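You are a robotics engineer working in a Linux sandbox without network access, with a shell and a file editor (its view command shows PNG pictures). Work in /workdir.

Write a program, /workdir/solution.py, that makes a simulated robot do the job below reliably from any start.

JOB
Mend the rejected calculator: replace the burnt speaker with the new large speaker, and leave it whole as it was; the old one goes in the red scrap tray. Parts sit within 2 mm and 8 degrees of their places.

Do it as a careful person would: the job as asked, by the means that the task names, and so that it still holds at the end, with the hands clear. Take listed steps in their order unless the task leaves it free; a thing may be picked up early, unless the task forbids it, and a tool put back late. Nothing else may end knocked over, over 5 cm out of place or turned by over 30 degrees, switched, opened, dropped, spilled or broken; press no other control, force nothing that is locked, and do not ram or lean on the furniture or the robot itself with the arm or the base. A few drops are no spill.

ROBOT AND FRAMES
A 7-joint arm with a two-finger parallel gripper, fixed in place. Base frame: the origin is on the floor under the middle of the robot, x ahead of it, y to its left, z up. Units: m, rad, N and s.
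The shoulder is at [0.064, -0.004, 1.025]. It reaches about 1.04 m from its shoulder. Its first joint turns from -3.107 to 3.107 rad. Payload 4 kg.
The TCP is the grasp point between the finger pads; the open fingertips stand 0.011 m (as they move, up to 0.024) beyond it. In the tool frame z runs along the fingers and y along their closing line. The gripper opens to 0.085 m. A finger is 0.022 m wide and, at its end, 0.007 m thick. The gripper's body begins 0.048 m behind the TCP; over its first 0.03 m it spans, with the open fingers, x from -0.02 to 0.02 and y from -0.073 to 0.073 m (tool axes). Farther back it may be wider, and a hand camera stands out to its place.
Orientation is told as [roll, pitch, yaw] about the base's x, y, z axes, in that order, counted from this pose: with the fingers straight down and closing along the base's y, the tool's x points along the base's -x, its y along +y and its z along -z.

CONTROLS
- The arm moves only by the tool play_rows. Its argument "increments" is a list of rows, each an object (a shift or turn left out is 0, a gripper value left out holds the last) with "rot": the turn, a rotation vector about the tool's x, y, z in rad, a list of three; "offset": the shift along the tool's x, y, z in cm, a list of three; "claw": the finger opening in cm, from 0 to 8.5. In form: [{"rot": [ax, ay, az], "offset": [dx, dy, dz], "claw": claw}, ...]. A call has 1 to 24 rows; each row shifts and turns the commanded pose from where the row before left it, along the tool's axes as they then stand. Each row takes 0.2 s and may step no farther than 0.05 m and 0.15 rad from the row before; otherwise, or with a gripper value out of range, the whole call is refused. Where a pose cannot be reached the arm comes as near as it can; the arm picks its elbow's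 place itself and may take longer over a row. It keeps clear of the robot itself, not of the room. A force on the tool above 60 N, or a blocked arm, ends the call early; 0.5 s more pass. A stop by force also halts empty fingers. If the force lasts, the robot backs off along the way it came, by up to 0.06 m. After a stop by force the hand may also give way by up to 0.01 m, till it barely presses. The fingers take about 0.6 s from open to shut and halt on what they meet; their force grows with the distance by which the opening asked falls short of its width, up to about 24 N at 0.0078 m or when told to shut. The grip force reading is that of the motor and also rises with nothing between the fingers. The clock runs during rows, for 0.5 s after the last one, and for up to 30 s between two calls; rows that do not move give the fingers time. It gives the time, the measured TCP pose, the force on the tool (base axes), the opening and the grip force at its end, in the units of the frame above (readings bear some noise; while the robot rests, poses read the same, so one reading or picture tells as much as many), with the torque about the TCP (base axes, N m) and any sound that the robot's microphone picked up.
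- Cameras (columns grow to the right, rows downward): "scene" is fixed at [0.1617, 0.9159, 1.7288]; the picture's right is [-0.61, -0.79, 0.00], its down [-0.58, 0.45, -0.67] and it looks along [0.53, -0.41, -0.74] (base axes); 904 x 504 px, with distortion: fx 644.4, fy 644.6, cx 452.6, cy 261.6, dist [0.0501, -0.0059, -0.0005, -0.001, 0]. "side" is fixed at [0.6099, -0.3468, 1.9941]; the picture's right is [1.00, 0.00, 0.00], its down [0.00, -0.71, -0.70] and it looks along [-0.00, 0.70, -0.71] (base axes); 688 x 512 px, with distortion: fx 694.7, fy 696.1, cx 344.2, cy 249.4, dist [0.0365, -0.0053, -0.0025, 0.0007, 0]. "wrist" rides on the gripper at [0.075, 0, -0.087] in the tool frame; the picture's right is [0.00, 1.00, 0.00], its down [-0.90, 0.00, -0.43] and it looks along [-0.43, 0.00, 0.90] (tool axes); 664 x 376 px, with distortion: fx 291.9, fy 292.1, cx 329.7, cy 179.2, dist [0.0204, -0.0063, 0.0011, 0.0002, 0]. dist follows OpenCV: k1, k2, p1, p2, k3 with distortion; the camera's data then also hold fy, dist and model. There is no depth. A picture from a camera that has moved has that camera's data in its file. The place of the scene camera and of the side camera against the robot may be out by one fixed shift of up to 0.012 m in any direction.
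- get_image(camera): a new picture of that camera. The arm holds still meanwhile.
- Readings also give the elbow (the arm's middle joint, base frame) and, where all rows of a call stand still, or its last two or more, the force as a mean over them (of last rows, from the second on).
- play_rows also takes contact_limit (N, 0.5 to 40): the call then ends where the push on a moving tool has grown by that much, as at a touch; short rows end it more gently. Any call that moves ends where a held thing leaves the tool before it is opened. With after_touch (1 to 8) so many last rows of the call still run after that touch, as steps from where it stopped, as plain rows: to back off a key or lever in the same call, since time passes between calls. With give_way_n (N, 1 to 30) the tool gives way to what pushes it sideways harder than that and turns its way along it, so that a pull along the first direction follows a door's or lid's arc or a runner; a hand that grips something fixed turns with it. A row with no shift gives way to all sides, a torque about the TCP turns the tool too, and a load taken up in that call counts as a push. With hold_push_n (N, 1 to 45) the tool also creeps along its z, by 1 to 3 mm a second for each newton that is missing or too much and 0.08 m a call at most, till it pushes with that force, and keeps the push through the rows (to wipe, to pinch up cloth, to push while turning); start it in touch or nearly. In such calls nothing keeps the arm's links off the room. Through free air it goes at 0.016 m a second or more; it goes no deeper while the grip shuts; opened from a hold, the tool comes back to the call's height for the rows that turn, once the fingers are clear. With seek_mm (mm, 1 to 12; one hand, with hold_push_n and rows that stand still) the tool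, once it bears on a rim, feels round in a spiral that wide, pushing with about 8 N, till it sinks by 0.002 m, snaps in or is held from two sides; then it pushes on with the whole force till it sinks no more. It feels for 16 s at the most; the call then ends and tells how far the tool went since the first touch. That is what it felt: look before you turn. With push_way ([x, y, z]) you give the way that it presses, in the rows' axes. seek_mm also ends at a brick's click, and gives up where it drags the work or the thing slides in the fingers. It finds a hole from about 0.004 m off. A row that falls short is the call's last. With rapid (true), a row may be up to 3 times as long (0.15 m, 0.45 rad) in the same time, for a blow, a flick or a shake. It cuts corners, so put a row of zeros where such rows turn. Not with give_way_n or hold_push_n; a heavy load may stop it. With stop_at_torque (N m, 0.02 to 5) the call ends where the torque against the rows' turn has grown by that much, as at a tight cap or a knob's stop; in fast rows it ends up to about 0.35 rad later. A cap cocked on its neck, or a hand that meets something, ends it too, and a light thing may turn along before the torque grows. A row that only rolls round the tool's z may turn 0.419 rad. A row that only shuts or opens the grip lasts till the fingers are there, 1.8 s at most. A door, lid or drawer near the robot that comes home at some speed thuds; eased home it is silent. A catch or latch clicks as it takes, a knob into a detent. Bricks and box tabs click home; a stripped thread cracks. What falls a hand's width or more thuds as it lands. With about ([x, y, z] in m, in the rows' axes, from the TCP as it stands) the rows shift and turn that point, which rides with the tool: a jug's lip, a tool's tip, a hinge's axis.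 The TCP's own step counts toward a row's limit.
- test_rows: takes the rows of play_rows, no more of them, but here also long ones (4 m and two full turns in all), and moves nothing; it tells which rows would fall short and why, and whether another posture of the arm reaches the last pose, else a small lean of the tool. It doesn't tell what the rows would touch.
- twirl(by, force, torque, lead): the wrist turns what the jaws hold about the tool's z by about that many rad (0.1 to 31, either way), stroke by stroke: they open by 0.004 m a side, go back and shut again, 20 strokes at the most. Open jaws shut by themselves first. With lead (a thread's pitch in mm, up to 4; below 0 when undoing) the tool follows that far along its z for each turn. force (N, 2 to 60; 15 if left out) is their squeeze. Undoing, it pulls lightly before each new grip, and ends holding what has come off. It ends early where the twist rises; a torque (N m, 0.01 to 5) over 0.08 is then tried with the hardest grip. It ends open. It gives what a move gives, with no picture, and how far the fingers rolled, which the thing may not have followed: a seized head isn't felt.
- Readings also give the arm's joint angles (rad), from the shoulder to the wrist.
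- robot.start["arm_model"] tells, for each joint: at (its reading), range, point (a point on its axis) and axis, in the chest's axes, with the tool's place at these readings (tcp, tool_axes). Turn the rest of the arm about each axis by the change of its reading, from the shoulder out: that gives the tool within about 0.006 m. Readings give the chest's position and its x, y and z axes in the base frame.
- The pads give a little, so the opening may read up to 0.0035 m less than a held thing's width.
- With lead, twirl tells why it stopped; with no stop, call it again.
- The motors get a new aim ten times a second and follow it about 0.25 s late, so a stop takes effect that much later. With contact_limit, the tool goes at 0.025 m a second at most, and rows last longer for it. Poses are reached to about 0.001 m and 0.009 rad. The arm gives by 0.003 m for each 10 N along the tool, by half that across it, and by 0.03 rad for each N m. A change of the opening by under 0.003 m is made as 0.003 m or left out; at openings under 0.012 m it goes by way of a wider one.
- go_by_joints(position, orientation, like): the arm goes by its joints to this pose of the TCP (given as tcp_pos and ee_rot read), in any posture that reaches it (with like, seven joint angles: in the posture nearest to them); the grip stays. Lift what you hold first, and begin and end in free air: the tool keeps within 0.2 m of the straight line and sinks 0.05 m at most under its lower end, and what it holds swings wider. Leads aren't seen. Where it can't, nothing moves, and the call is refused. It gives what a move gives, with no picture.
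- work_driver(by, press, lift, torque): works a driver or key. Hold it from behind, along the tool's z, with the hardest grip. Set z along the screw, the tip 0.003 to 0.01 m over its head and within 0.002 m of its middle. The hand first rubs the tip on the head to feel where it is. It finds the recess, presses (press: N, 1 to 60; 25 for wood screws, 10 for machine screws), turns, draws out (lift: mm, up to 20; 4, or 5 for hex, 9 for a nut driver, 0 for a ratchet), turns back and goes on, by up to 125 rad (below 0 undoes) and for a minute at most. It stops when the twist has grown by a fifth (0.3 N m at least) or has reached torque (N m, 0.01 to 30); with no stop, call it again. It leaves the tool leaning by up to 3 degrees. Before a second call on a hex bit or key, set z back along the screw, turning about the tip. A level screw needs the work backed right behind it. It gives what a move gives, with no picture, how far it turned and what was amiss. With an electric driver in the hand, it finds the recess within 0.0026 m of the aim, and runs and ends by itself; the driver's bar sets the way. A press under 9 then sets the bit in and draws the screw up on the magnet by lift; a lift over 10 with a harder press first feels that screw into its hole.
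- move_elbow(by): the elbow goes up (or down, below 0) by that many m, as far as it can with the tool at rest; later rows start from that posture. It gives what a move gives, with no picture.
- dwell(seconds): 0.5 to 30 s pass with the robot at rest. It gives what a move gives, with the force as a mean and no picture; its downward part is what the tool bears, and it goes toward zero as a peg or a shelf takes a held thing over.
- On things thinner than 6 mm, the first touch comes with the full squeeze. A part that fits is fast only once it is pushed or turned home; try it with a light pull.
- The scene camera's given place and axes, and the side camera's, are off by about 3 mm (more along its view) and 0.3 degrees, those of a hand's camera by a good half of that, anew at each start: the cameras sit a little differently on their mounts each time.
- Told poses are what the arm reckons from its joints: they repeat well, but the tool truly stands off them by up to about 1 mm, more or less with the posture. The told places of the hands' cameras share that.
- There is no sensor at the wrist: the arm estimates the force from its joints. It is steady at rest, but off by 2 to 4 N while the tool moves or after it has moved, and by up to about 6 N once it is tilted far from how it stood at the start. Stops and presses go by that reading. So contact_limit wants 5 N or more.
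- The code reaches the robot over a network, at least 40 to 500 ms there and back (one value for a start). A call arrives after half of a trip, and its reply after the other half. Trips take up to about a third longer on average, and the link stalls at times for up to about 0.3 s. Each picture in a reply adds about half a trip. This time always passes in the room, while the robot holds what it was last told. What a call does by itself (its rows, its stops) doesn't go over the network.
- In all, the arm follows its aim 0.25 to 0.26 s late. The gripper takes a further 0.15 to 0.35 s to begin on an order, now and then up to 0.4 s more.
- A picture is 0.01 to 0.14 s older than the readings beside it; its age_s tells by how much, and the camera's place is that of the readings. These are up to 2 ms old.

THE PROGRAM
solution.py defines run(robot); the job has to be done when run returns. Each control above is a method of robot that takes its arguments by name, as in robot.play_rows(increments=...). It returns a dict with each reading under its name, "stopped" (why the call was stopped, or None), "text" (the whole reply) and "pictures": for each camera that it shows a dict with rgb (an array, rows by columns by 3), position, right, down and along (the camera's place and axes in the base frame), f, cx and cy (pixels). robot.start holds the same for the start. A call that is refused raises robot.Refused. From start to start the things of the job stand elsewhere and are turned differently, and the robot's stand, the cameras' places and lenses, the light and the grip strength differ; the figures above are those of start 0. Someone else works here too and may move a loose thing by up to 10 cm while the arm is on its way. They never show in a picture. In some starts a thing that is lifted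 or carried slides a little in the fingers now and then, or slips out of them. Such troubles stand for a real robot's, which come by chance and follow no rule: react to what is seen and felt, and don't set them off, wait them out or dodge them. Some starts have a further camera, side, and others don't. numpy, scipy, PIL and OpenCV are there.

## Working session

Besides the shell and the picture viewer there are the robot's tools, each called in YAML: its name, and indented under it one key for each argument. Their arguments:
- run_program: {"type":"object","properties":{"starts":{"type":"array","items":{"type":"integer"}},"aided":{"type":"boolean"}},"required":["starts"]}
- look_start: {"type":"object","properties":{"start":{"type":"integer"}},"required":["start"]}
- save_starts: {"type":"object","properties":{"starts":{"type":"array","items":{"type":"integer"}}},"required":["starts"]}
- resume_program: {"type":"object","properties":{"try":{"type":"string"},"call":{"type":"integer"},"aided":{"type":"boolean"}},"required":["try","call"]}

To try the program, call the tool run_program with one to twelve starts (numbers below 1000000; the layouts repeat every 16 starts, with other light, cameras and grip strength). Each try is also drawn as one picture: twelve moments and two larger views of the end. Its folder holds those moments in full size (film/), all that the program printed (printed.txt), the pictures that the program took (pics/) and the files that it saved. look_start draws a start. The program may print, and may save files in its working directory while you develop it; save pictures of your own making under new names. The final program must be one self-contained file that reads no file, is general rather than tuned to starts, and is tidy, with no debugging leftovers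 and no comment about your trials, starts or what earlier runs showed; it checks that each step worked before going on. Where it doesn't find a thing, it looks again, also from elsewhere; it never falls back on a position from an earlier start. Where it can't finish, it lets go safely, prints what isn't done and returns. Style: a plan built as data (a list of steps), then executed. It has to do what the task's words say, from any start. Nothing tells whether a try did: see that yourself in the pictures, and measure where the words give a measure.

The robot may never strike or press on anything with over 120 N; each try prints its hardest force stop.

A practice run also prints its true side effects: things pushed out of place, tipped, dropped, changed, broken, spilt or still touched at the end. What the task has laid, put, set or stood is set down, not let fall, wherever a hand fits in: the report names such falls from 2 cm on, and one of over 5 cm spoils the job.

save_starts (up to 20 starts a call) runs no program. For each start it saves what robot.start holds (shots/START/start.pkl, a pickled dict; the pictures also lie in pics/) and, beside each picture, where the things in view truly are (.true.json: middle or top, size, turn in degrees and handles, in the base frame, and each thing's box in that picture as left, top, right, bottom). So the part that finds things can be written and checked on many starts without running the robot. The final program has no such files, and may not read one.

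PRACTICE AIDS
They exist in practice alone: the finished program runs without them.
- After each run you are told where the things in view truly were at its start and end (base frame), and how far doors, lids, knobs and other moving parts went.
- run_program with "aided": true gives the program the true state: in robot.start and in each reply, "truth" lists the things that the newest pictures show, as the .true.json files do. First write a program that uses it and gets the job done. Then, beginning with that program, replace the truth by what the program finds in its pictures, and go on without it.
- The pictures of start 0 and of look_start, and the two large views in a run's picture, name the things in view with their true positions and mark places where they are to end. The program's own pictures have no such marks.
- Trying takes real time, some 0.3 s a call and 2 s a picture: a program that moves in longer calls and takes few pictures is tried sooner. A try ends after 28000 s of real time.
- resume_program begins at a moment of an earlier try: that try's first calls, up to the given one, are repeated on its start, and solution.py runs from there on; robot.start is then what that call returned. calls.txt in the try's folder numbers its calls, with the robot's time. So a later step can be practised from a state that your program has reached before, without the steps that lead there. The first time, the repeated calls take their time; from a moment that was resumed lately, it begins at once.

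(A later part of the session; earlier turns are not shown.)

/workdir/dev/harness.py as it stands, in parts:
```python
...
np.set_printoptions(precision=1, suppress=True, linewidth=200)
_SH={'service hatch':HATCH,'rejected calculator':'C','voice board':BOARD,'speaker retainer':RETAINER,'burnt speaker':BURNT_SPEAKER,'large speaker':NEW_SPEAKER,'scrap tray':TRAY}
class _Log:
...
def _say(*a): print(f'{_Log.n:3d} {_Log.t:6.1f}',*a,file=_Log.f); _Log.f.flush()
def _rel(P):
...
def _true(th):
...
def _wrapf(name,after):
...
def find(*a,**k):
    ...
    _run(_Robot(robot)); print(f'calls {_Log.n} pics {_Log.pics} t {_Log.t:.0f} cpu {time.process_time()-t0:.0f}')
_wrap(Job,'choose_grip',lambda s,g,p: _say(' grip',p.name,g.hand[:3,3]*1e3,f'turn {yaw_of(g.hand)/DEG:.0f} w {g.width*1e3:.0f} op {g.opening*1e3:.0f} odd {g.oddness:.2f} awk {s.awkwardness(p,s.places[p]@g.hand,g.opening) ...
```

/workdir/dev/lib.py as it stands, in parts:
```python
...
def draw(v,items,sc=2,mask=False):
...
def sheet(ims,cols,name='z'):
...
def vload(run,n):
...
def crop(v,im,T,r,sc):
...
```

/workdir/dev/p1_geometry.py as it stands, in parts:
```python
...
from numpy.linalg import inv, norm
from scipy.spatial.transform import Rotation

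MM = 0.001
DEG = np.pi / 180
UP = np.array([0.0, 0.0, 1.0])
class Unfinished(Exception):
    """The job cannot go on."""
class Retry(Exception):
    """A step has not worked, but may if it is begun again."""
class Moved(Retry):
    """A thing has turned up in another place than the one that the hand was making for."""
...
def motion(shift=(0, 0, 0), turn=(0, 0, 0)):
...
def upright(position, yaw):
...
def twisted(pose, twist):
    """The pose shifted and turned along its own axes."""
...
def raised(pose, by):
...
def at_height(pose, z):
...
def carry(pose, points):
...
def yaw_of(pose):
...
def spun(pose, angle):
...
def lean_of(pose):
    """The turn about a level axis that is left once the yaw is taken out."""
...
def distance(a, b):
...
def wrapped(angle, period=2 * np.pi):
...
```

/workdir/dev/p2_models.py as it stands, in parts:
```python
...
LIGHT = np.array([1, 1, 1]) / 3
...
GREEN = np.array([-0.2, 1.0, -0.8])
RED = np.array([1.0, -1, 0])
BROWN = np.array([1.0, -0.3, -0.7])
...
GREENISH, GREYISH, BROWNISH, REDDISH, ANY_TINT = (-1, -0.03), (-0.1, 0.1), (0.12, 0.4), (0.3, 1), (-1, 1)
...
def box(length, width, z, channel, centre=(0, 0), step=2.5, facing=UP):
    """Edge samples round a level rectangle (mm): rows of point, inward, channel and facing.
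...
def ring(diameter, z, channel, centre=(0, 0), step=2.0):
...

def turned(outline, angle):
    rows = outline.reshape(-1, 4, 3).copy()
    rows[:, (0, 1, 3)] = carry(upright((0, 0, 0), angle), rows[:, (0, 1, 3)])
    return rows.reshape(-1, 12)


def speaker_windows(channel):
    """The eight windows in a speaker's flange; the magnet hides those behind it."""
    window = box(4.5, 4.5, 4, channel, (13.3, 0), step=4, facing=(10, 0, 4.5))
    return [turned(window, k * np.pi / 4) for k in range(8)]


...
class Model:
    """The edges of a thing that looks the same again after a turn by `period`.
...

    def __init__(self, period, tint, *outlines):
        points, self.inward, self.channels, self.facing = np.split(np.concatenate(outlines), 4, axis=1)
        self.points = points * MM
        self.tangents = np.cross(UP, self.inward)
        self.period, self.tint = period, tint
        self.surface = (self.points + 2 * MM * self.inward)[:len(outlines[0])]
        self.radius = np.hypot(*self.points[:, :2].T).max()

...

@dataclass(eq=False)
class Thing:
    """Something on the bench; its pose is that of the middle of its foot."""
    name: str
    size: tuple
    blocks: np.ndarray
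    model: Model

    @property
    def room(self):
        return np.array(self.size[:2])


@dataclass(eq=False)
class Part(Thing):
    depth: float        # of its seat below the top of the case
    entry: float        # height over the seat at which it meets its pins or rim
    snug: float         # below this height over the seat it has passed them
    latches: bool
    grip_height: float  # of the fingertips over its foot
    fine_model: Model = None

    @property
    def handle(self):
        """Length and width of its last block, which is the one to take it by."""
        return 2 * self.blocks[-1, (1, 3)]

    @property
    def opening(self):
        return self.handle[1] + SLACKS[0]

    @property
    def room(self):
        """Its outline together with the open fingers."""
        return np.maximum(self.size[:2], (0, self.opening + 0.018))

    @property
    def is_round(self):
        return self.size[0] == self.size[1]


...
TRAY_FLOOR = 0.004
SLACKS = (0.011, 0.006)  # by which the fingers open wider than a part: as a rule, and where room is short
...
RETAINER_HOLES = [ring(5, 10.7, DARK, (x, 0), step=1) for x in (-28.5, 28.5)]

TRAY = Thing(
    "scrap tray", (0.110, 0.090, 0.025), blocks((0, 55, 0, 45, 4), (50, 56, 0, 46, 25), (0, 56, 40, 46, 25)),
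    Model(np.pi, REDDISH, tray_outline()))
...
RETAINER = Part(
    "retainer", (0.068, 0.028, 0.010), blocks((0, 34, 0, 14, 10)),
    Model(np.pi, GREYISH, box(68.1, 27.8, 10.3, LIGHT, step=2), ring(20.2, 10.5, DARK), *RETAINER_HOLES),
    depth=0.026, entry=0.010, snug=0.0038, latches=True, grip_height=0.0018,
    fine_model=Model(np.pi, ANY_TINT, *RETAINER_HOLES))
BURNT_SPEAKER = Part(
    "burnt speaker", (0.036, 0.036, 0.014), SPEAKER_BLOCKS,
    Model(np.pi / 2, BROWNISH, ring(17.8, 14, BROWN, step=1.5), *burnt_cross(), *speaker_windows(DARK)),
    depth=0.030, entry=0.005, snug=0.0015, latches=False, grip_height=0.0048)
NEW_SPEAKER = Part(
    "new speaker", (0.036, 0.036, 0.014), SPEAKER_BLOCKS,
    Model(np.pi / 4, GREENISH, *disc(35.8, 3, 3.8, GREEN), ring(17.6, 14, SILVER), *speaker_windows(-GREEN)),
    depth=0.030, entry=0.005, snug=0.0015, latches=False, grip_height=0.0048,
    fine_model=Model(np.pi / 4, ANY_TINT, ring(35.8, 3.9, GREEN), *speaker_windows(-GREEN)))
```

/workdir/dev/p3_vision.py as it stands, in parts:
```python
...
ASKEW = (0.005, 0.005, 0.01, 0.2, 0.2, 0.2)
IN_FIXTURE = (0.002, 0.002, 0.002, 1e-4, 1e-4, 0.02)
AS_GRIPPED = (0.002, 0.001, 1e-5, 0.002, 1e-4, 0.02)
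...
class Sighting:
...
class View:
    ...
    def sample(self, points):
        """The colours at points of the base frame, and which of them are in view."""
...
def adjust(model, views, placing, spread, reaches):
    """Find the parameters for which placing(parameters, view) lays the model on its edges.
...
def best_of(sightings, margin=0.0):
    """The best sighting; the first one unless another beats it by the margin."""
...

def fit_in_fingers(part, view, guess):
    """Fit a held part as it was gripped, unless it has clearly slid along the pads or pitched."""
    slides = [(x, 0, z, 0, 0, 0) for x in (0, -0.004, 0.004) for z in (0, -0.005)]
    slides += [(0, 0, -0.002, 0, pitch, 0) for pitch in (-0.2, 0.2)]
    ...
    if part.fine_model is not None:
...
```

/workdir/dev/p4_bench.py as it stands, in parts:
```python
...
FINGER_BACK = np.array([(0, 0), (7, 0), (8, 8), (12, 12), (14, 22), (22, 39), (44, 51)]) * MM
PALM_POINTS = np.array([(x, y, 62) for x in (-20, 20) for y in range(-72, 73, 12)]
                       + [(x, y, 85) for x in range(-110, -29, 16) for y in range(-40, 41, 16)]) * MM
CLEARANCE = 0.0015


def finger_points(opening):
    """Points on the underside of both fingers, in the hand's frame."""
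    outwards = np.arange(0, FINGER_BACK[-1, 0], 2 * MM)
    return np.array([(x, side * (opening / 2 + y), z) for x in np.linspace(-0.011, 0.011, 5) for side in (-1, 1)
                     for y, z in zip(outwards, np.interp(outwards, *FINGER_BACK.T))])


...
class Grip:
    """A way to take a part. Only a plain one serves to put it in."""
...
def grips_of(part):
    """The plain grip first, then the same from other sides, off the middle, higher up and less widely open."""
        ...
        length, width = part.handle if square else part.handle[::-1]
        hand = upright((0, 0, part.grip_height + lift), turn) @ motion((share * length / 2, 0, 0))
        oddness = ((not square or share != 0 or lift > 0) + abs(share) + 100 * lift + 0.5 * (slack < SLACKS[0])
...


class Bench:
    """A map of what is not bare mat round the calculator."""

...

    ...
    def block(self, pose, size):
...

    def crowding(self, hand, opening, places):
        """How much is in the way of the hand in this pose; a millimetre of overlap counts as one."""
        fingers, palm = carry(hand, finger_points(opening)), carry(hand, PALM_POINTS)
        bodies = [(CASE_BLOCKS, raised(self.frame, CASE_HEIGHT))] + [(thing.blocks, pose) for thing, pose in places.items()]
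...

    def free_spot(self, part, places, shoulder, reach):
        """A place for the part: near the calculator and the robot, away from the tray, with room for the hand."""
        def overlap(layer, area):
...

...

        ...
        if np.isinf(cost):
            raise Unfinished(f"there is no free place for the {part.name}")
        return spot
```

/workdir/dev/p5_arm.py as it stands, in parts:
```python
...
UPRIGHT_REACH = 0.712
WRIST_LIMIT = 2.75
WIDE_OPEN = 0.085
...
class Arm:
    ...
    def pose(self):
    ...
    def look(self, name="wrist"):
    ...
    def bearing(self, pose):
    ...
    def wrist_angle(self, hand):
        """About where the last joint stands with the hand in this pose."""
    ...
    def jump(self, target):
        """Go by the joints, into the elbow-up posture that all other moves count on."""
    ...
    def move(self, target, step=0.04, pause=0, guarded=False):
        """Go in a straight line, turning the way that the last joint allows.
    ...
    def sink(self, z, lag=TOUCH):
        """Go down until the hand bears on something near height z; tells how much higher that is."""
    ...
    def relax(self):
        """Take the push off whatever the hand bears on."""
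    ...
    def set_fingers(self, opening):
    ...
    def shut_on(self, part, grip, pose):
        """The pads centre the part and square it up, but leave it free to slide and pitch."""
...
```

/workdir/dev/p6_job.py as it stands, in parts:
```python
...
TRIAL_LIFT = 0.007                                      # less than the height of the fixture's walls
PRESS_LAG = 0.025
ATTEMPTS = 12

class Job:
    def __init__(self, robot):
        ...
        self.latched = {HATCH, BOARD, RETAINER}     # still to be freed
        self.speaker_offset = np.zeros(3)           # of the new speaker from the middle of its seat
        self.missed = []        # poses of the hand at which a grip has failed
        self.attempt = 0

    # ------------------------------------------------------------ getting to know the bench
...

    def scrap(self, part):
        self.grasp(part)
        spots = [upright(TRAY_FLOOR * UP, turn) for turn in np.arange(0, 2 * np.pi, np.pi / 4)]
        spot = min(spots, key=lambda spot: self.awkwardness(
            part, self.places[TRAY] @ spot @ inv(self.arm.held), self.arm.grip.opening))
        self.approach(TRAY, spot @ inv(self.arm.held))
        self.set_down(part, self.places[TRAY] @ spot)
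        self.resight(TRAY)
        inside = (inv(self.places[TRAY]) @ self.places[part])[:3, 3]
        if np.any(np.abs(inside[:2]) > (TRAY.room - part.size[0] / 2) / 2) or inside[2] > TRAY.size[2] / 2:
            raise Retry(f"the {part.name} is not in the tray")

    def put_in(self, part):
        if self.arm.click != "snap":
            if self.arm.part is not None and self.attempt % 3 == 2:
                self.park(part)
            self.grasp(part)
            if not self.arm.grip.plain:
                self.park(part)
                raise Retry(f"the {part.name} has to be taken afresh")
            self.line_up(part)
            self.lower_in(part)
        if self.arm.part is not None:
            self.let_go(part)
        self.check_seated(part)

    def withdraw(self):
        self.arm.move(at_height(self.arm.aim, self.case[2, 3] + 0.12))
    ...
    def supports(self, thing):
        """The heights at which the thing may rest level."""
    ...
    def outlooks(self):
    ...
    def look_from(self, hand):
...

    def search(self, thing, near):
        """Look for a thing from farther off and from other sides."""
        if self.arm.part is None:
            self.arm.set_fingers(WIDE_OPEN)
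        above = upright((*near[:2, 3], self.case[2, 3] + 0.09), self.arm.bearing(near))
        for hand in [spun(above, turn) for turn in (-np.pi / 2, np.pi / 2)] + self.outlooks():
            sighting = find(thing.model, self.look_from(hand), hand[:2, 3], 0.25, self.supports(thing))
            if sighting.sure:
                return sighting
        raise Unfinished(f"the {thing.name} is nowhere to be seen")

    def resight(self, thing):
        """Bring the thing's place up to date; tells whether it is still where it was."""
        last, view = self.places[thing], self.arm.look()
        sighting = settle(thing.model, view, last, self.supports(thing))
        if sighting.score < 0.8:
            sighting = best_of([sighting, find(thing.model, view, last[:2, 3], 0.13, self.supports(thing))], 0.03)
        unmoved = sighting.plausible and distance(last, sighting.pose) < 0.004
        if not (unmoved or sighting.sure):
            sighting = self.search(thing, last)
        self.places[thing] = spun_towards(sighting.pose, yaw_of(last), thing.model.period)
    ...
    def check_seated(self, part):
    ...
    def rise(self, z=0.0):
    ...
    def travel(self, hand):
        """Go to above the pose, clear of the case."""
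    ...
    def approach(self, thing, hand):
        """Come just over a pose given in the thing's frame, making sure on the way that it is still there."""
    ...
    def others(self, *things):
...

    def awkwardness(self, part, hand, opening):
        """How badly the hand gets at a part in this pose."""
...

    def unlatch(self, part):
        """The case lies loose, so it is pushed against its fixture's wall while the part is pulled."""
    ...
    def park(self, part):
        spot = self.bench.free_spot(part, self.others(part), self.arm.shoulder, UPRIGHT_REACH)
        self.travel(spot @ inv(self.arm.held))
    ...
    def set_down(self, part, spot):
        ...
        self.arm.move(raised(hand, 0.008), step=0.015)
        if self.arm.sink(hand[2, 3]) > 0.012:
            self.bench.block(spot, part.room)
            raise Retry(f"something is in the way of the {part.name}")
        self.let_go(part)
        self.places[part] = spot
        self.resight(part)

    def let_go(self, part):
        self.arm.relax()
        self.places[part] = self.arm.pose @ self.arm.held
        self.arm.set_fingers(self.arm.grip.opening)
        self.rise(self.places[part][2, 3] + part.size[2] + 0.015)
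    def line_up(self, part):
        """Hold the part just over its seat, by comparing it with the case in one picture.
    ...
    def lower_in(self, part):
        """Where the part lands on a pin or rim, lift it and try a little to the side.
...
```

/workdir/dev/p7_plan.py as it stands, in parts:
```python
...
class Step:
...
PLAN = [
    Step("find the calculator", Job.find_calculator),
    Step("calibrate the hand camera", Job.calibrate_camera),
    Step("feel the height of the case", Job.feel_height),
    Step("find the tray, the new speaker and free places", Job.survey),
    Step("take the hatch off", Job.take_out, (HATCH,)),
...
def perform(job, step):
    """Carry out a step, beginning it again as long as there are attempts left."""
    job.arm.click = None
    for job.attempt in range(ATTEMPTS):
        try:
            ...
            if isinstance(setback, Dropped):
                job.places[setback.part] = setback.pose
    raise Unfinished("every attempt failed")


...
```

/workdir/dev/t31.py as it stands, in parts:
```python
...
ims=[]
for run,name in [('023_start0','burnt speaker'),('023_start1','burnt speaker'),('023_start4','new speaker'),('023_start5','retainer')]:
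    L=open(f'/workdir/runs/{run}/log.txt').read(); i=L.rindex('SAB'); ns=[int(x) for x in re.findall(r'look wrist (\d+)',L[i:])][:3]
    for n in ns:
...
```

```bash
cd /workdir/dev; python3 - <<'E'
def sub(f,a,b,n=1):
    s=open(f).read(); assert s.count(a)>=1,(f,a); open(f,'w').write(s.replace(a,b,n))
f='p2_models.py'
sub(f,'''def turned(outline, angle):
    rows = outline.reshape(-1, 4, 3).copy()
    rows[:, (0, 1, 3)] = carry(upright((0, 0, 0), angle), rows[:, (0, 1, 3)])
    return rows.reshape(-1, 12)
''','''def turned(outline, angle, axis=UP, shift=(0, 0, 0)):
    rows = outline.reshape(-1, 4, 3).copy()
    rows[:, (0, 1, 3)] = carry(motion(turn=angle * np.array(axis)), rows[:, (0, 1, 3)])
    rows[:, 0] += shift
    return rows.reshape(-1, 12)
''')
sub(f,'''    def __init__(self, period, tint, *outlines):''','''    def __init__(self, period, tint, *outlines, normal=UP):''')
sub(f,"np.cross(UP, self.inward)","np.cross(normal, self.inward)")
sub(f,'''@dataclass(eq=False)
class Thing:''','''@dataclass(eq=False)
class Upset:
    """A part as it lies after a tumble. It has to be turned on about y to come upright again."""
    model: Model
    width: float        # along y
    grip_height: float


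def speaker_upsets(tint, *channels):
    """A speaker comes to rest on its magnet, or on the edges of both magnet and flange."""
    slope = 48 * DEG
    upsets = []
    for channel in channels:
        sloping = turned(ring(35.8, 0, channel), slope, (0, 1, 0), (1.5, 0, 16))
        upsets += [Upset(Model(np.pi / 4, tint, ring(35.8, 14, channel)), 0.036, 0.007),
                   Upset(Model(2 * np.pi, tint, sloping, normal=(np.sin(slope), 0, np.cos(slope))), 0.036, 0.009)]
    return upsets


@dataclass(eq=False)
class Thing:''')
sub(f,'''    fine_model: Model = None
''','''    fine_model: Model = None
    upsets: list = ()
''')
sub(f,'''depth=0.026, entry=0.010, snug=0.0038, latches=True, grip_height=0.0018,
    fine_model=Model(np.pi, ANY_TINT, *RETAINER_HOLES))''','''depth=0.026, entry=0.010, snug=0.0038, latches=True, grip_height=0.0023,
    fine_model=Model(np.pi, ANY_TINT, *RETAINER_HOLES), upsets=[RETAINER_ON_EDGE])''')
sub(f,'''
TRAY = Thing(''','''RETAINER_ON_EDGE = Upset(Model(np.pi, GREYISH, box(10, 68, 28, LIGHT)), 0.068, 0.010)
RETAINER_FACE_DOWN = Upset(Model(np.pi, GREYISH, box(28, 68, 10, LIGHT)), 0.068, 0.0045)

TRAY = Thing(''')
sub(f,'''latches=False, grip_height=0.0048)
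NEW''','''latches=False, grip_height=0.0048,
    upsets=speaker_upsets(BROWNISH, BROWN, -RED))
NEW''')
sub(f,'''*speaker_windows(-GREEN)))


''','''*speaker_windows(-GREEN)),
    upsets=speaker_upsets(GREENISH, GREEN))


''')
f='p4_bench.py'
sub(f,'''PALM_POINTS = np.array([(x, y, 62) for x in (-20, 20) for y in range(-72, 73, 12)]
''','''PALM_POINTS = np.array([(x, y, 62) for x in (-20, 20) for y in range(-72, 73, 12)]
                       + [(42, y, z) for y in range(-40, 41, 20) for z in range(95, 171, 15)]
''')
sub(f,'''def finger_points(opening):
    """Points on the underside of both fingers, in the hand's frame."""
    outwards = np.arange(0, FINGER_BACK[-1, 0], 2 * MM)
    return np.array([(x, side * (opening / 2 + y), z) for x in np.linspace(-0.011, 0.011, 5) for side in (-1, 1)
                     for y, z in zip(outwards, np.interp(outwards, *FINGER_BACK.T))])
''','''def tip_rise(opening):
    """The fingers swing on links, so they draw back as they open."""
    return (opening / 2 - 0.006) ** 2 / 0.106


def finger_points(grip):
    """Points on the underside of both fingers, in the hand's frame."""
    outwards = np.arange(0, FINGER_BACK[-1, 0], 2 * MM)
    heights = np.interp(outwards, *FINGER_BACK.T) + tip_rise(grip.width)
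    return np.array([(x, side * (grip.opening / 2 + y), z) for x in np.linspace(-0.011, 0.011, 5)
                     for side in (-1, 1) for y, z in zip(outwards, heights)])
''')
sub(f,"upright((0, 0, part.grip_height + lift), turn)","upright((0, 0, part.grip_height + lift - tip_rise(width)), turn)")
sub(f,'''class Bench:
''','''def grips_of_upset(upset):
    """Leaning forwards when it takes hold, the hand can turn the part farther."""
    return [Grip(upright(upset.grip_height * UP, turn) @ motion(turn=(0, lean, 0)) @ motion(-tip_rise(upset.width) * UP),
                 upset.width, upset.width + slack, 1 + (lean == 0) + 0.5 * (slack < SLACKS[0]))
            for turn, lean, slack in product(np.arange(0, 2 * np.pi, upset.model.period), (-15 * DEG, 0), SLACKS)]


class Bench:
''')
sub(f,"def crowding(self, hand, opening, places):","def crowding(self, hand, grip, places):")
sub(f,"finger_points(opening)), carry","finger_points(grip)), carry")
s=open(f).read(); i=s.index('    def free_spot'); t=s[i:]
t=t.replace('def free_spot(self, part, places','def free_spot(self, room, places').replace('part.room','room').replace('A place for the part:','A place with that much room:').replace(', with room for the hand."""',', and open to the hand."""').replace('f"there is no free place for the {part.name}"','"there is no free place on the bench"')
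open(f,'w').write(s[:i]+t)

f='p6_job.py'
sub(f,'PRESS_LAG =','LEAN_BACK = 62 * DEG                                    # of the hand, to tip a part over\nPRESS_LAG =')
sub(f,'''        self.attempt = 0
''','''        self.fallen = set()
        self.upsets = []        # through which a tumbled part has yet to be turned
        self.refusals = 0       # of a part to latch
        self.attempt = 0
''')
s=open(f).read(); i=s.index('    def scrap'); j=s.index('    def withdraw')
s=s[:i]+'''    def scrap(self, part):
        def lies_in_tray():
            inside = (inv(self.places[TRAY]) @ self.places[part])[:3, 3]
            return np.all(np.abs(inside[:2]) < (TRAY.room - part.size[0] / 2) / 2) and inside[2] < TRAY.size[2] / 2

        if not (self.upsets and lies_in_tray()):
            self.grasp(part)
            spots = [upright(TRAY_FLOOR * UP, turn) for turn in np.arange(0, 2 * np.pi, np.pi / 4)]
            spot = min(spots, key=lambda spot: self.awkwardness(
                part, self.places[TRAY] @ spot @ inv(self.arm.held), self.arm.grip))
            self.approach(TRAY, spot @ inv(self.arm.held))
            self.set_down(part, self.places[TRAY] @ spot)
        self.resight(TRAY)
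        if not lies_in_tray():
            raise Retry(f"the {part.name} is not in the tray")
        self.upsets = []

    def put_in(self, part):
        if self.arm.click != "snap":
            self.take_squarely(part)
            self.line_up(part)
            self.lower_in(part)
        if self.arm.part is not None:
            self.let_go(part)
        self.check_seated(part)

'''+s[j:]
i=s.index('    def search'); j=s.index('    def resight')
s=s[:i]+'''    def search(self, thing, near):
        """Look for a thing from farther off and from other sides, and then for one that has tumbled over."""
        if self.arm.part is None:
            self.arm.set_fingers(WIDE_OPEN)
        above = upright((*near[:2, 3], self.case[2, 3] + 0.09), self.arm.bearing(near))
        views = []
        for hand in [spun(above, turn) for turn in (-np.pi / 2, np.pi / 2)] + self.outlooks():
            views.append(self.look_from(hand))
            sighting = find(thing.model, views[-1], hand[:2, 3], 0.25, self.supports(thing))
            if sighting.sure:
                return sighting
        for view in views if thing is not TRAY and thing.upsets else ():
            found = {upset: find(upset.model, view, near[:2, 3], 0.15, self.supports(thing)) for upset in thing.upsets}
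            upset = max(found, key=lambda upset: found[upset].score)
            if found[upset].sure:
                self.places[thing], self.upsets = found[upset].pose, [upset]
                raise Moved(f"the {thing.name} has tumbled over")
        raise Unfinished(f"the {thing.name} is nowhere to be seen")

'''+s[j:]
i=s.index('    def awkwardness'); j=s.index('    def unlatch')
s=s[:i]+'''    def awkwardness(self, part, hand, grip):
        """How badly the hand gets at a part in this pose."""
        misses = sum(distance(hand, miss) < 0.004 and abs(wrapped(yaw_of(hand) - yaw_of(miss), np.pi)) < 0.2
                     for miss in self.missed)
        return (self.bench.crowding(hand, grip, self.others(part)) + 0.8 * misses
                + 10 * (abs(self.arm.wrist_angle(hand)) > WRIST_LIMIT)
                + 0.1 * abs(wrapped(yaw_of(hand) - yaw_of(self.case))))

    def choose_grip(self, part, grips):
        """Pick the best of the grips, and get the fingers ready for it."""
        grip = min(grips, key=lambda grip: grip.oddness + self.awkwardness(part, self.places[part] @ grip.hand, grip))
        self.rise()
        self.arm.set_fingers(grip.opening)
        return grip

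    def close_in(self, part, grip):
        hand = self.places[part] @ grip.hand
        self.missed.append(hand)
        self.arm.set_fingers(grip.opening)
        self.arm.move(hand, step=0.008, pause=1, guarded=True)
        if self.arm.lag > 0.004:
            raise Retry(f"the fingers met something over the {part.name}")
        self.arm.shut_on(part, grip, self.places[part])
        self.missed.pop()

    def grasp(self, part):
        if self.arm.part is not None:
            return
        while self.upsets:
            self.tip_over(part, self.upsets.pop(0))
        grip = self.choose_grip(part, grips_of(part)[:1 if part in self.latched else None])
        self.approach(part, grip.hand)
        self.close_in(part, grip)

    def take_squarely(self, part):
        """Get a plain grip, and a fresh one now and then while the part will not go in.

        The retainer looks the same from both sides, but only latches the right way up."""
        if self.arm.part is not None and part is RETAINER and part in self.fallen and self.refusals >= 2:
            self.park(part)
            self.places[part] = spun(self.places[part], np.pi / 2)
            self.upsets, self.refusals = [RETAINER_FACE_DOWN, RETAINER_ON_EDGE], 0
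        elif self.arm.part is not None and self.attempt % 3 == 2:
            self.park(part)
        self.grasp(part)
        if not self.arm.grip.plain:
            self.park(part)
            raise Retry(f"the {part.name} has to be taken afresh")

    def tip_over(self, part, upset):
        """Take a tumbled part, lean the hand right back, and set it down so."""
        grip = self.choose_grip(part, grips_of_upset(upset))
        self.travel(self.places[part] @ grip.hand @ motion(0.04 * UP))
        self.close_in(part, grip)
        spot = self.bench.free_spot(np.array([0.09, 0.09]), self.others(part), self.arm.shoulder, UPRIGHT_REACH)
        spots = [upright(spot[:3, 3], self.arm.bearing(spot) + turn * DEG) for turn in (180, 155, 205, 130, 230)]
        leaning = motion(0.012 * UP, (0, LEAN_BACK, 0))
        spot = min(spots, key=lambda spot: round(self.bench.crowding(spot @ leaning, grip, self.others(part)), 1))
        self.rise(self.case[2, 3] + 0.05)
        self.travel(raised(spot, 0.09))
        self.arm.move(raised(spot @ leaning, 0.06))
        self.arm.move(raised(spot @ leaning, 0.012), step=0.02, pause=1, guarded=True)
        self.arm.sink((spot @ leaning)[2, 3])
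        self.arm.relax()
        self.arm.set_fingers(grip.opening)
        self.places[part] = spot
        self.arm.move(raised(self.arm.aim, 0.08))
        self.arm.move(raised(spot, 0.09))
        self.arm.jump(raised(spot, 0.09))

'''+s[j:]
s=s.replace("self.bench.free_spot(part, self.others","self.bench.free_spot(part.room, self.others")
s=s.replace('''        if self.arm.sink(hand[2, 3]) > 0.012:
            self.bench.block(spot, part.room)
            raise Retry(f"something is in the way of the {part.name}")
        self.let_go(part)
        self.places[part] = spot
        self.resight(part)
''','''        if self.arm.sink(hand[2, 3]) < 0.012:
            self.let_go(part)
            self.places[part] = spot
            self.resight(part)
            if norm(lean_of(self.places[part])) < 6 * DEG:
                return
        self.bench.block(spot, part.room)
        raise Retry(f"something is in the way of the {part.name}")
''')
s=s.replace('''                self.arm.relax()
                raise Retry(f"the {part.name} did not latch")''','''                self.arm.relax()
                self.refusals += 1
                raise Retry(f"the {part.name} did not latch")''')
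open(f,'w').write(s)
f='p7_plan.py'
sub(f,"    job.arm.click = None\n","    job.arm.click, job.refusals = None, 0\n")
sub(f,"                job.places[setback.part] = setback.pose\n","                job.places[setback.part] = setback.pose\n                job.fallen.add(setback.part)\n")
sub('p6_job.py','ATTEMPTS = 12','ATTEMPTS = 14')
sub('harness.py',"lambda s,g,p: _say(' grip'","lambda s,g,p,_: _say(' grip'")
sub('harness.py',"s.places[p]@g.hand,g.opening)","s.places[p]@g.hand,g)")
E
cat > t32.py <<'E'
from lib import *
import re,time
ims=[]
for run,name,P in [('023_start0','burnt speaker',BURNT_SPEAKER),('023_start1','burnt speaker',BURNT_SPEAKER),('023_start4','new speaker',NEW_SPEAKER)]:
    L=open(f'/workdir/runs/{run}/log.txt').read(); i=L.rindex('SAB'); ns=[int(x) for x in re.findall(r'look wrist (\d+)',L[i:])][1:6]
    for n in ns:
        v,D=vload(run,n); t=D['truth'].get(name); C=D['case']; b=C[2,3]-0.04; sup=[b,b+0.004,b+0.01,b+0.04]
        near=D['places'][name]; t0=time.time()
        R=[find(u.model,v,near[:2,3],0.15,sup) for u in P.upsets]; k=int(np.argmax([r.score for r in R])); r=R[k]
        print(run,n,[round(r.score,2) for r in R],(inv(C)@r.pose)[:3,3]*1e3,round(yaw_of(inv(C)@r.pose)/DEG),lean_of(r.pose)/DEG,'true',t and (inv(C)@upright(t['centre'],0))[:3,3]*1e3,round(time.time()-t0,1))
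        ims.append(crop(v,draw(v,[(P.upsets[k].model,r.pose)],3),r.pose,120,3))
sheet(ims,5)
E
python3 t32.py
```

```text
023_start0 37 [np.float64(0.0), np.float64(0.0), np.float64(0.82), np.float64(0.84)] [220.47  24.54 -30.81] 52 [-1.19 -5.25 -0.  ] true [219.22  21.2  -23.2 ] 43.1
023_start0 38 [np.float64(0.0), np.float64(0.0), np.float64(0.9), np.float64(0.82)] [222.37  30.75 -27.86] 60 [ 22.89 -21.33  -0.  ] true [219.22  21.2  -23.2 ] 42.5
023_start0 39 [np.float64(0.58), np.float64(0.48), np.float64(0.0), np.float64(0.0)] [158.96 169.32 -37.97] 60 [-19.75  11.55   0.  ] true [219.22  21.2  -23.2 ] 44.1
023_start0 40 [np.float64(0.0), np.float64(0.32), np.float64(0.85), np.float64(0.74)] [215.49  18.61 -37.43] 53 [-0.8  13.16  0.  ] true [219.22  21.2  -23.2 ] 45.0
023_start0 41 [np.float64(0.0), np.float64(0.0), np.float64(0.72), np.float64(0.77)] [222.11  23.07 -32.59] 47 [-2.62 -8.04  0.  ] true [219.22  21.2  -23.2 ] 46.9
023_start1 38 [np.float64(0.0), np.float64(0.0), np.float64(0.0), np.float64(0.35)] [293.82 -31.   -40.  ] -113 [ 0. -0.  0.] true [208.13 -11.01 -31.8 ] 46.1
023_start1 39 [np.float64(0.51), np.float64(0.88), np.float64(0.0), np.float64(0.35)] [262.1  -37.72   3.64] 158 [-9.25  4.48 -0.  ] true [208.13 -11.01 -31.8 ] 47.2
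023_start1 40 [np.float64(0.0), np.float64(0.0), np.float64(0.0), np.float64(0.0)] [ 96.13 -45.17 -40.  ] 60 [ 0.  0. -0.] true [208.13 -11.01 -31.8 ] 44.4
023_start1 41 [np.float64(0.44), np.float64(0.0), np.float64(0.0), np.float64(0.71)] [233.09 -38.53   6.56] 77 [-4.98  9.33 -0.  ] true [208.13 -11.01 -31.8 ] 44.2
023_start1 42 [np.float64(0.49), np.float64(0.46), np.float64(0.0), np.float64(0.74)] [272.84 -33.76 -32.36] 75 [-3.63  7.27 -0.  ] true [208.13 -11.01 -31.8 ] 44.8
023_start4 44 [np.float64(0.49), np.float64(0.71)] [ 32.62 -11.6  -41.51] -76 [  4.54 -10.86   0.  ] true [ 26.74 -15.11 -16.2 ] 22.5
023_start4 45 [np.float64(0.44), np.float64(0.58)] [ 25.16 -17.31 -36.  ] -82 [ 0. -0. -0.] true [ 26.74 -15.11 -16.2 ] 21.5
023_start4 46 [np.float64(0.79), np.float64(0.82)] [ 38.53 -16.65 -38.7 ] -96 [-0.38  4.03  0.  ] true [ 26.74 -15.11 -16.2 ] 21.3
023_start4 47 [np.float64(0.62), np.float64(0.72)] [ 30.12 -20.69 -36.  ] 119 [ 0. -0. -0.] true [ 26.74 -15.11 -16.2 ] 21.9
023_start4 48 [np.float64(0.0), np.float64(0.0)] [180.29  28.75 -40.  ] 60 [ 0. -0. -0.] true [ 26.74 -15.11 -16.2 ] 21.9
```

View /workdir/pics/z.png

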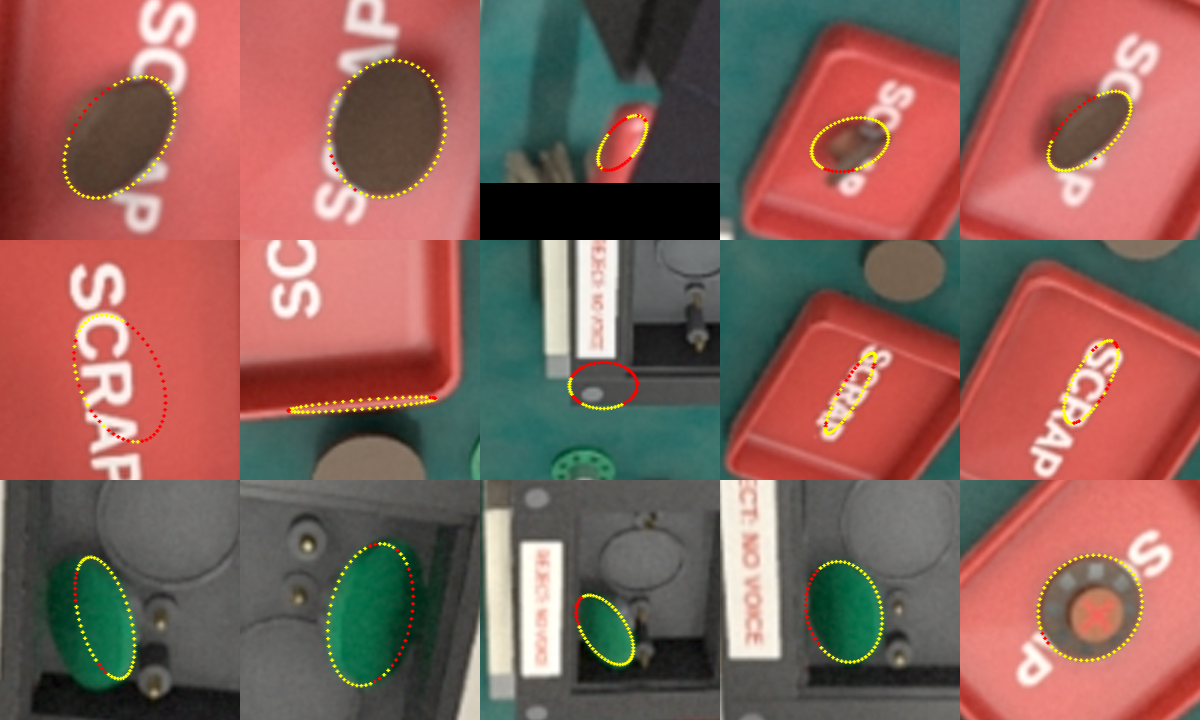

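```bash
cd /workdir/dev; cat > t33.py <<'E'
from lib import *
import re,time
from scipy.ndimage import gaussian_filter
def tinted(colours, tint):
    red, green, _ = np.moveaxis(colours, -1, 0)
    redness = (red - green) / (red + green + 1)
    return (redness >= tint[0]) & (redness <= tint[1])
for run,name,P in [('023_start0','burnt speaker',BURNT_SPEAKER),('023_start1','burnt speaker',BURNT_SPEAKER),('023_start4','new speaker',NEW_SPEAKER)]:
    L=open(f'/workdir/runs/{run}/log.txt').read(); i=L.rindex('SAB'); ns=[int(x) for x in re.findall(r'look wrist (\d+)',L[i:])][1:6]
    for n in ns:
        v,D=vload(run,n); t=D['truth'].get(name); C=D['case']
        if t is None: continue
        c,ok=v.sample(np.array(t['centre'])[None,None]+np.array([[[0,0,.004],[.004,0,.004],[0,.004,.004]]])); c=c[0].mean(0)
        m,_=v.sample(carry(C,np.array([[[130,60,-40],[130,-100,-40],[63,0,0],[82,0,-8]]])*MM))
        f=lambda c: np.array([(c[0]-c[1])/(c[0]+c[1]),(c[1]-c[2])/(c[1]+c[2])])
        print(run,n,ok.all(),c,f(c),'mat',f(m[0,0]),'case',f(m[0,2]),'wall',f(m[0,3]))
E
python3 t33.py
```

```text
023_start0 37 True [64.43 44.31 32.72] [0.19 0.15] mat [-0.25  0.01] case [-0.27  0.02] wall [-0.32  0.02]
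023_start0 38 True [67.08 47.85 35.91] [0.17 0.14] mat [-0.46  0.02] case [ 0.01 -0.03] wall [0.02 0.04]
023_start0 39 False [97.28 39.94 41.15] [ 0.42 -0.01] mat [-0.18 -0.01] case [ 0.01 -0.02] wall [-0.01 -0.02]
023_start0 40 True [90.63 62.3  51.47] [0.19 0.1 ] mat [-0.48  0.01] case [-0.   -0.01] wall [0.02 0.04]
023_start0 41 True [77.69 55.16 42.13] [0.17 0.13] mat [-0.27  0.01] case [0.01 0.01] wall [0.01 0.01]
023_start1 38 True [104.55  87.19  71.5 ] [0.09 0.1 ] mat [-0.27  0.04] case [-0.37  0.05] wall [-0.51  0.05]
023_start1 39 True [107.    87.67  71.57] [0.1 0.1] mat [-0.49  0.04] case [-0.  0.] wall [0.01 0.06]
023_start1 40 False [87.23 69.9  54.06] [0.11 0.13] mat [-0.18  0.03] case [-0.01  0.01] wall [-0.03  0.02]
023_start1 41 True [91.98 72.37 55.46] [0.12 0.13] mat [-0.48  0.04] case [-0.01  0.01] wall [0.01 0.06]
023_start1 42 True [108.09  89.14  72.77] [0.1 0.1] mat [-0.29  0.03] case [0. 0.] wall [0. 0.]
023_start4 44 True [ 6.8  85.47 50.13] [-0.85  0.26] mat [-0.45  0.05] case [0.01 0.02] wall [0.02 0.07]
023_start4 45 True [ 4.72 84.26 49.09] [-0.89  0.26] mat [-0.  0.] case [0.   0.02] wall [0.02 0.07]
023_start4 46 True [16.61 92.13 55.92] [-0.69  0.24] mat [-0.11  0.03] case [0.02 0.02] wall [-0.02  0.03]
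023_start4 47 True [ 4.82 86.9  50.48] [-0.89  0.27] mat [-0.35  0.06] case [0.01 0.02] wall [0.03 0.08]
023_start4 48 False [235.34 238.73 231.02] [-0.01  0.02] mat [0.48 0.06] case [-0.    0.01] wall [-0.    0.01]
```

```bash
cd /workdir/dev; cat > t34.py <<'E'
from lib import *
import re,time
from scipy.ndimage import gaussian_filter
def find_underside(models, hue, views, near):
    ticks = 0.004 * np.arange(-40, 41)
    grid = near + np.stack(np.meshgrid(ticks, ticks, 0.004 * np.arange(14), indexing="ij"), -1)
    votes = np.zeros(grid.shape[:3])
    for view in views:
        colours, shown = view.sample(grid)
        ratios = -np.diff(colours) / (colours[..., 1:] + colours[..., :2] + 1)
        votes += shown & np.all((ratios > hue[0]) & (ratios < hue[1]), axis=-1)
    blobs = gaussian_filter(votes ** 2, 1.5) - gaussian_filter(votes ** 2, (5, 5, 1.5))
    middle = grid.reshape(-1, 3)[blobs.argmax()]
    print('   blob',(inv(C)@motion(middle))[:3,3]*1e3,blobs.max())
    sightings = []
    for model, slope, heading in product(models, (10 * DEG, 50 * DEG), np.arange(0, 2 * np.pi, np.pi / 3)):
        guess = upright(middle, heading) @ motion(turn=(0, slope, 0))
        twist, match, seen = adjust(model, views, lambda trial, view: inv(view.camera) @ twisted(guess, trial),
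                                    (0.01, 0.01, 0.01, 0.5, 0.5, 1e-4), (12, 9, 6, 4, 3, 2))
        sightings.append(Sighting(twisted(guess, twist), match, seen))
    print('   ',[(round(s.match,2),round(s.seen,2)) for s in sorted(sightings,key=lambda s:-s.match)[:4]])
    return max(sightings,key=lambda s:s.match*s.seen)
ims=[]
for run,name,P in [('023_start0','burnt speaker',BURNT_SPEAKER),('023_start1','burnt speaker',BURNT_SPEAKER),('023_start4','new speaker',NEW_SPEAKER)]:
    L=open(f'/workdir/runs/{run}/log.txt').read(); i=L.rindex('SAB'); ns=[int(x) for x in re.findall(r'look wrist (\d+)',L[i:])][1:6]
    vs=[vload(run,n) for n in ns]; D=vs[1][1]; C=D['case']; t=D['truth'][name]; views=[v for v,_ in vs]
    near=at_height(D['places'][name],C[2,3]-0.032)[:3,3]; t0=time.time()
    M=[Model(1,ANY_TINT,ring(35.8,0,ch)) for ch in ((BROWN,-RED) if P is BURNT_SPEAKER else (GREEN,))]
    r=find_underside(M,((0.05,0.07),(0.3,0.25)) if P is BURNT_SPEAKER else ((-1,0.14),(-0.3,0.5)),views,near)
    print(run,round(r.match,2),round(r.seen,2),(inv(C)@r.pose)[:3,3]*1e3,(inv(C)@r.pose)[:3,2],np.degrees(np.arccos(r.pose[2,2])),'true',(inv(C)@upright(t['centre'],0))[:3,3]*1e3,round(time.time()-t0,1))
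    for v in views: ims.append(crop(v,draw(v,[(M[-1] if run=='023_start0' else M[0],r.pose)],3),r.pose,120,3))
sheet(ims,5)
E
python3 t34.py
```

```text
   blob [221.    23.46 -28.  ] 9.21653000040506
    [(np.float64(0.76), np.float64(0.8)), (np.float64(0.74), np.float64(0.8)), (np.float64(0.74), np.float64(0.8)), (np.float64(0.71), np.float64(0.8))]
023_start0 0.76 0.8 [221.94  24.34 -19.81] [0.4  0.52 0.76] 40.77846175554273 true [219.22  21.2  -23.2 ] 0.6
   blob [205.45 -13.85 -32.  ] 11.064879830321841
    [(np.float64(0.96), np.float64(0.75)), (np.float64(0.96), np.float64(0.75)), (np.float64(0.96), np.float64(0.75)), (np.float64(0.96), np.float64(0.75))]
023_start1 0.96 0.75 [208.64 -11.28 -24.34] [0.01 0.02 1.  ] 1.3570641691058378 true [208.13 -11.01 -31.8 ] 0.6
   blob [ 26.83 -19.01 -12.  ] 10.642824361388575
    [(np.float64(0.65), np.float64(0.8)), (np.float64(0.65), np.float64(0.8)), (np.float64(0.65), np.float64(0.8)), (np.float64(0.65), np.float64(0.8))]
023_start4 0.65 0.8 [ 27.34 -19.9  -12.75] [-0.02 -0.66  0.75] 41.51063525965379 true [ 26.74 -15.11 -16.2 ] 0.3
```

View /workdir/pics/z.png

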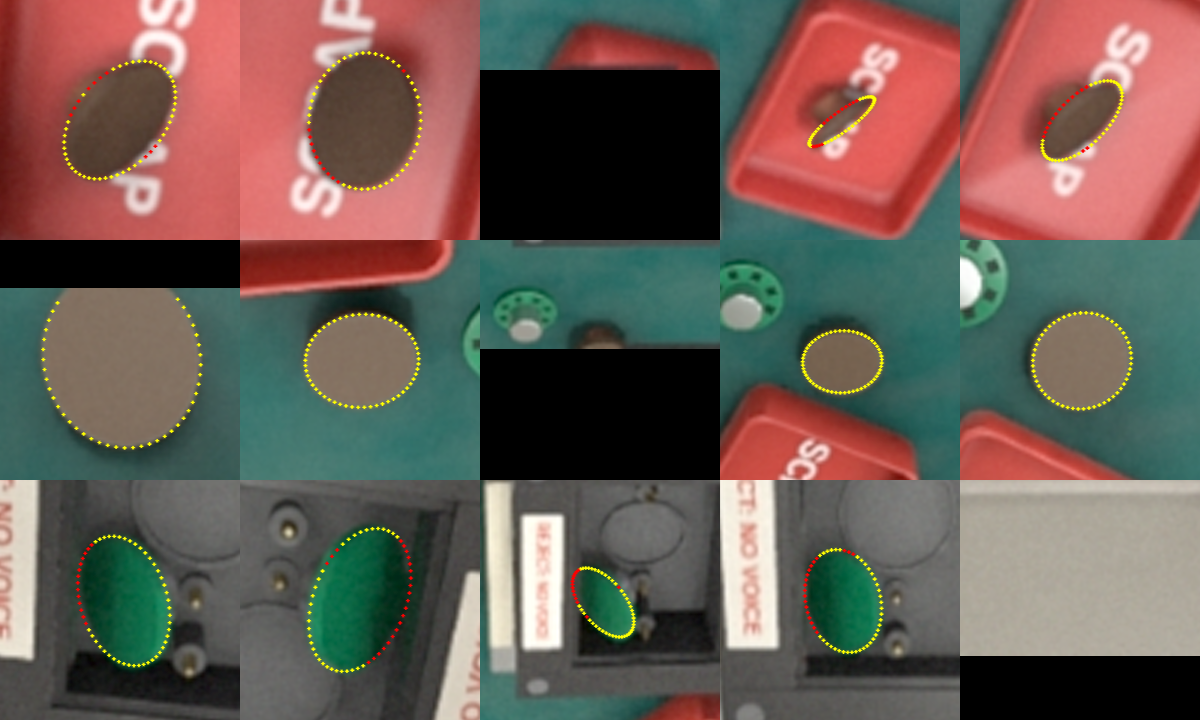

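```bash
cd /workdir/dev; python3 - <<'E'
def sub(f,a,b,n=1):
    s=open(f).read(); assert s.count(a)>=1,(f,a); open(f,'w').write(s.replace(a,b,n))
def cut(f,a,b,new=''):
    s=open(f).read(); i=s.index(a); j=s.index(b,i); open(f,'w').write(s[:i]+new+s[j:])
f='p2_models.py'
cut(f,'def turned(','def speaker_windows','''def turned(outline, angle):
    rows = outline.reshape(-1, 4, 3).copy()
    rows[:, (0, 1, 3)] = carry(upright((0, 0, 0), angle), rows[:, (0, 1, 3)])
    return rows.reshape(-1, 12)


''')
sub(f,", *outlines, normal=UP):",", *outlines):")
sub(f,"np.cross(normal, self.inward)","np.cross(UP, self.inward)")
cut(f,'@dataclass(eq=False)\nclass Upset','@dataclass(eq=False)\nclass Thing','''class Underside:
    """The plain face of a speaker: its rim, and the bounds of its colour's ratios red-green and green-blue."""

    def __init__(self, lowest, highest, *channels):
        self.lowest, self.highest = lowest, highest
        self.models = [Model(2 * np.pi, ANY_TINT, ring(35.8, 0, channel)) for channel in channels]

    def has_colour(self, colours):
        ratios = -np.diff(colours) / (colours[..., :2] + colours[..., 1:] + 1)
        return np.all((ratios > self.lowest) & (ratios < self.highest), axis=-1)


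''')
sub(f,"    upsets: list = ()\n","    underside: Underside = None\n")
cut(f,'RETAINER_ON_EDGE = ','\nTRAY = Thing(')
sub(f,", upsets=[RETAINER_ON_EDGE])",")")
sub(f,"upsets=speaker_upsets(BROWNISH, BROWN, -RED)","underside=Underside((0.05, 0.07), (0.3, 0.25), BROWN, -RED)")
sub(f,"upsets=speaker_upsets(GREENISH, GREEN)","underside=Underside((-1, 0.14), (-0.3, 0.5), GREEN)")
f='p3_vision.py'
sub(f,'def fit_in_fingers','''def find_underside(underside, views, near):
    """Find a speaker that lies on its back: as a blob of its colour in space, then as a disc in all views."""
    ticks = 0.004 * np.arange(-40, 41)
    grid = near + np.stack(np.meshgrid(ticks, ticks, 0.004 * np.arange(14)), -1)
    votes = sum(shown & underside.has_colour(colours) for colours, shown in (view.sample(grid) for view in views))
    blobs = gaussian_filter(votes ** 2.0, 1.5) - gaussian_filter(votes ** 2.0, (5, 5, 1.5))
    sightings = []
    for _ in range(3):
        middle = grid.reshape(-1, 3)[blobs.argmax()]
        blobs[norm(grid - middle, axis=-1) < 0.03] = -np.inf
        for model, slope, heading in product(underside.models, (10 * DEG, 50 * DEG), np.arange(6) * np.pi / 3):
            guess = upright(middle, heading) @ motion(turn=(0, slope, 0))
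            twist, match, seen = adjust(model, views, lambda trial, view: inv(view.camera) @ twisted(guess, trial),
                                        TUMBLED, (12, 9, 6, 4, 3, 2))
            sightings.append(Sighting(twisted(guess, twist), match, seen))
    return best_of(sightings)


def fit_in_fingers''')
sub(f,'IN_FIXTURE =','TUMBLED = (0.01, 0.01, 0.01, 0.5, 0.5, 1e-4)\nIN_FIXTURE =')
sub('p1_geometry.py','from scipy.spatial','from scipy.ndimage import gaussian_filter\nfrom scipy.spatial')
f='p4_bench.py'
cut(f,'def grips_of_upset','class Bench','''def turning_grips(width, height, sides):
    """Grips for a part that has to be turned on about y. Leaning forwards, the hand can turn it farther."""
    return [Grip(upright(height * UP, 2 * np.pi * side / sides) @ motion(turn=(0, lean, 0)) @ motion(-tip_rise(width) * UP),
                 width, width + slack, 1 + (lean == 0) + 0.5 * (slack < SLACKS[0]))
            for side, lean, slack in product(range(sides), (-15 * DEG, 0), SLACKS)]


SPEAKER_FACE_DOWN = turning_grips(0.036, -0.007, sides=8)
SPEAKER_ON_EDGE = turning_grips(0.036, -0.007, sides=1)
RETAINER_FACE_DOWN = turning_grips(0.068, 0.0045, sides=2)
RETAINER_ON_EDGE = turning_grips(0.068, 0.010, sides=1)


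''')
f='p6_job.py'
cut(f,'        for view in views if thing is not TRAY','        raise Unfinished(f"the {thing.name} is nowhere','''        if thing in (BURNT_SPEAKER, NEW_SPEAKER) and self.bench is not None:
            sighting = find_underside(thing.underside, views, at_height(near, self.bench_top + 0.008)[:3, 3])
            if sighting.plausible:
                x, y, z = sighting.pose[:3, 2]
                self.places[thing] = upright(sighting.pose[:3, 3], np.arctan2(y, x))
                self.upsets = [SPEAKER_FACE_DOWN if z > np.cos(15 * DEG) else SPEAKER_ON_EDGE]
                raise Moved(f"the {thing.name} has tumbled over")
''')
sub(f,"def tip_over(self, part, upset):","def tip_over(self, part, grips):")
sub(f,"self.choose_grip(part, grips_of_upset(upset))","self.choose_grip(part, grips)")
sub(f,"inside[2] < TRAY.size[2] / 2","inside[2] < TRAY.size[2]")
sub(f,"# through which a tumbled part has yet to be turned","# for each turn that a tumbled part still needs, the grips to choose from")
E
cat >> harness.py <<'E'
_wrapf('find_underside',lambda r,*a,**k: _say(' find underside',_rel(r.pose),f'm {r.match:.2f} s {r.seen:.2f}'))
E
cat > x_turn.py <<'E'

def _flip_ret(job):
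    if not getattr(job,'flipped',0):
        job.flipped=1
        job.places[RETAINER]=spun(job.places[RETAINER],np.pi/2); job.upsets=[RETAINER_FACE_DOWN,RETAINER_ON_EDGE]; job.fallen.add(RETAINER)
    job.grasp(RETAINER); job.park(RETAINER)
def _topple(job,part):
    if getattr(job,'toppled',None) is part: return
    job.grasp(part); job.park(part)
    job.toppled=part
    job.tip_over(part,turning_grips(0.018,0.008,sides=8))
    job.places[part]=raised(job.places[part],0.0)
    job.arm.move(raised(job.places[part],0.06),pause=1); job.arm.look()
    _say('SAB',part.name,_true(part))
PLAN.insert(7,Step('flip retainer',_flip_ret))
PLAN.insert(8,Step('topple burnt',_topple,(BURNT_SPEAKER,)))
PLAN.insert(10,Step('topple new',_topple,(NEW_SPEAKER,)))
E
./build.sh harness.py x_turn.py
```

```text
1455 ../solution.py
```

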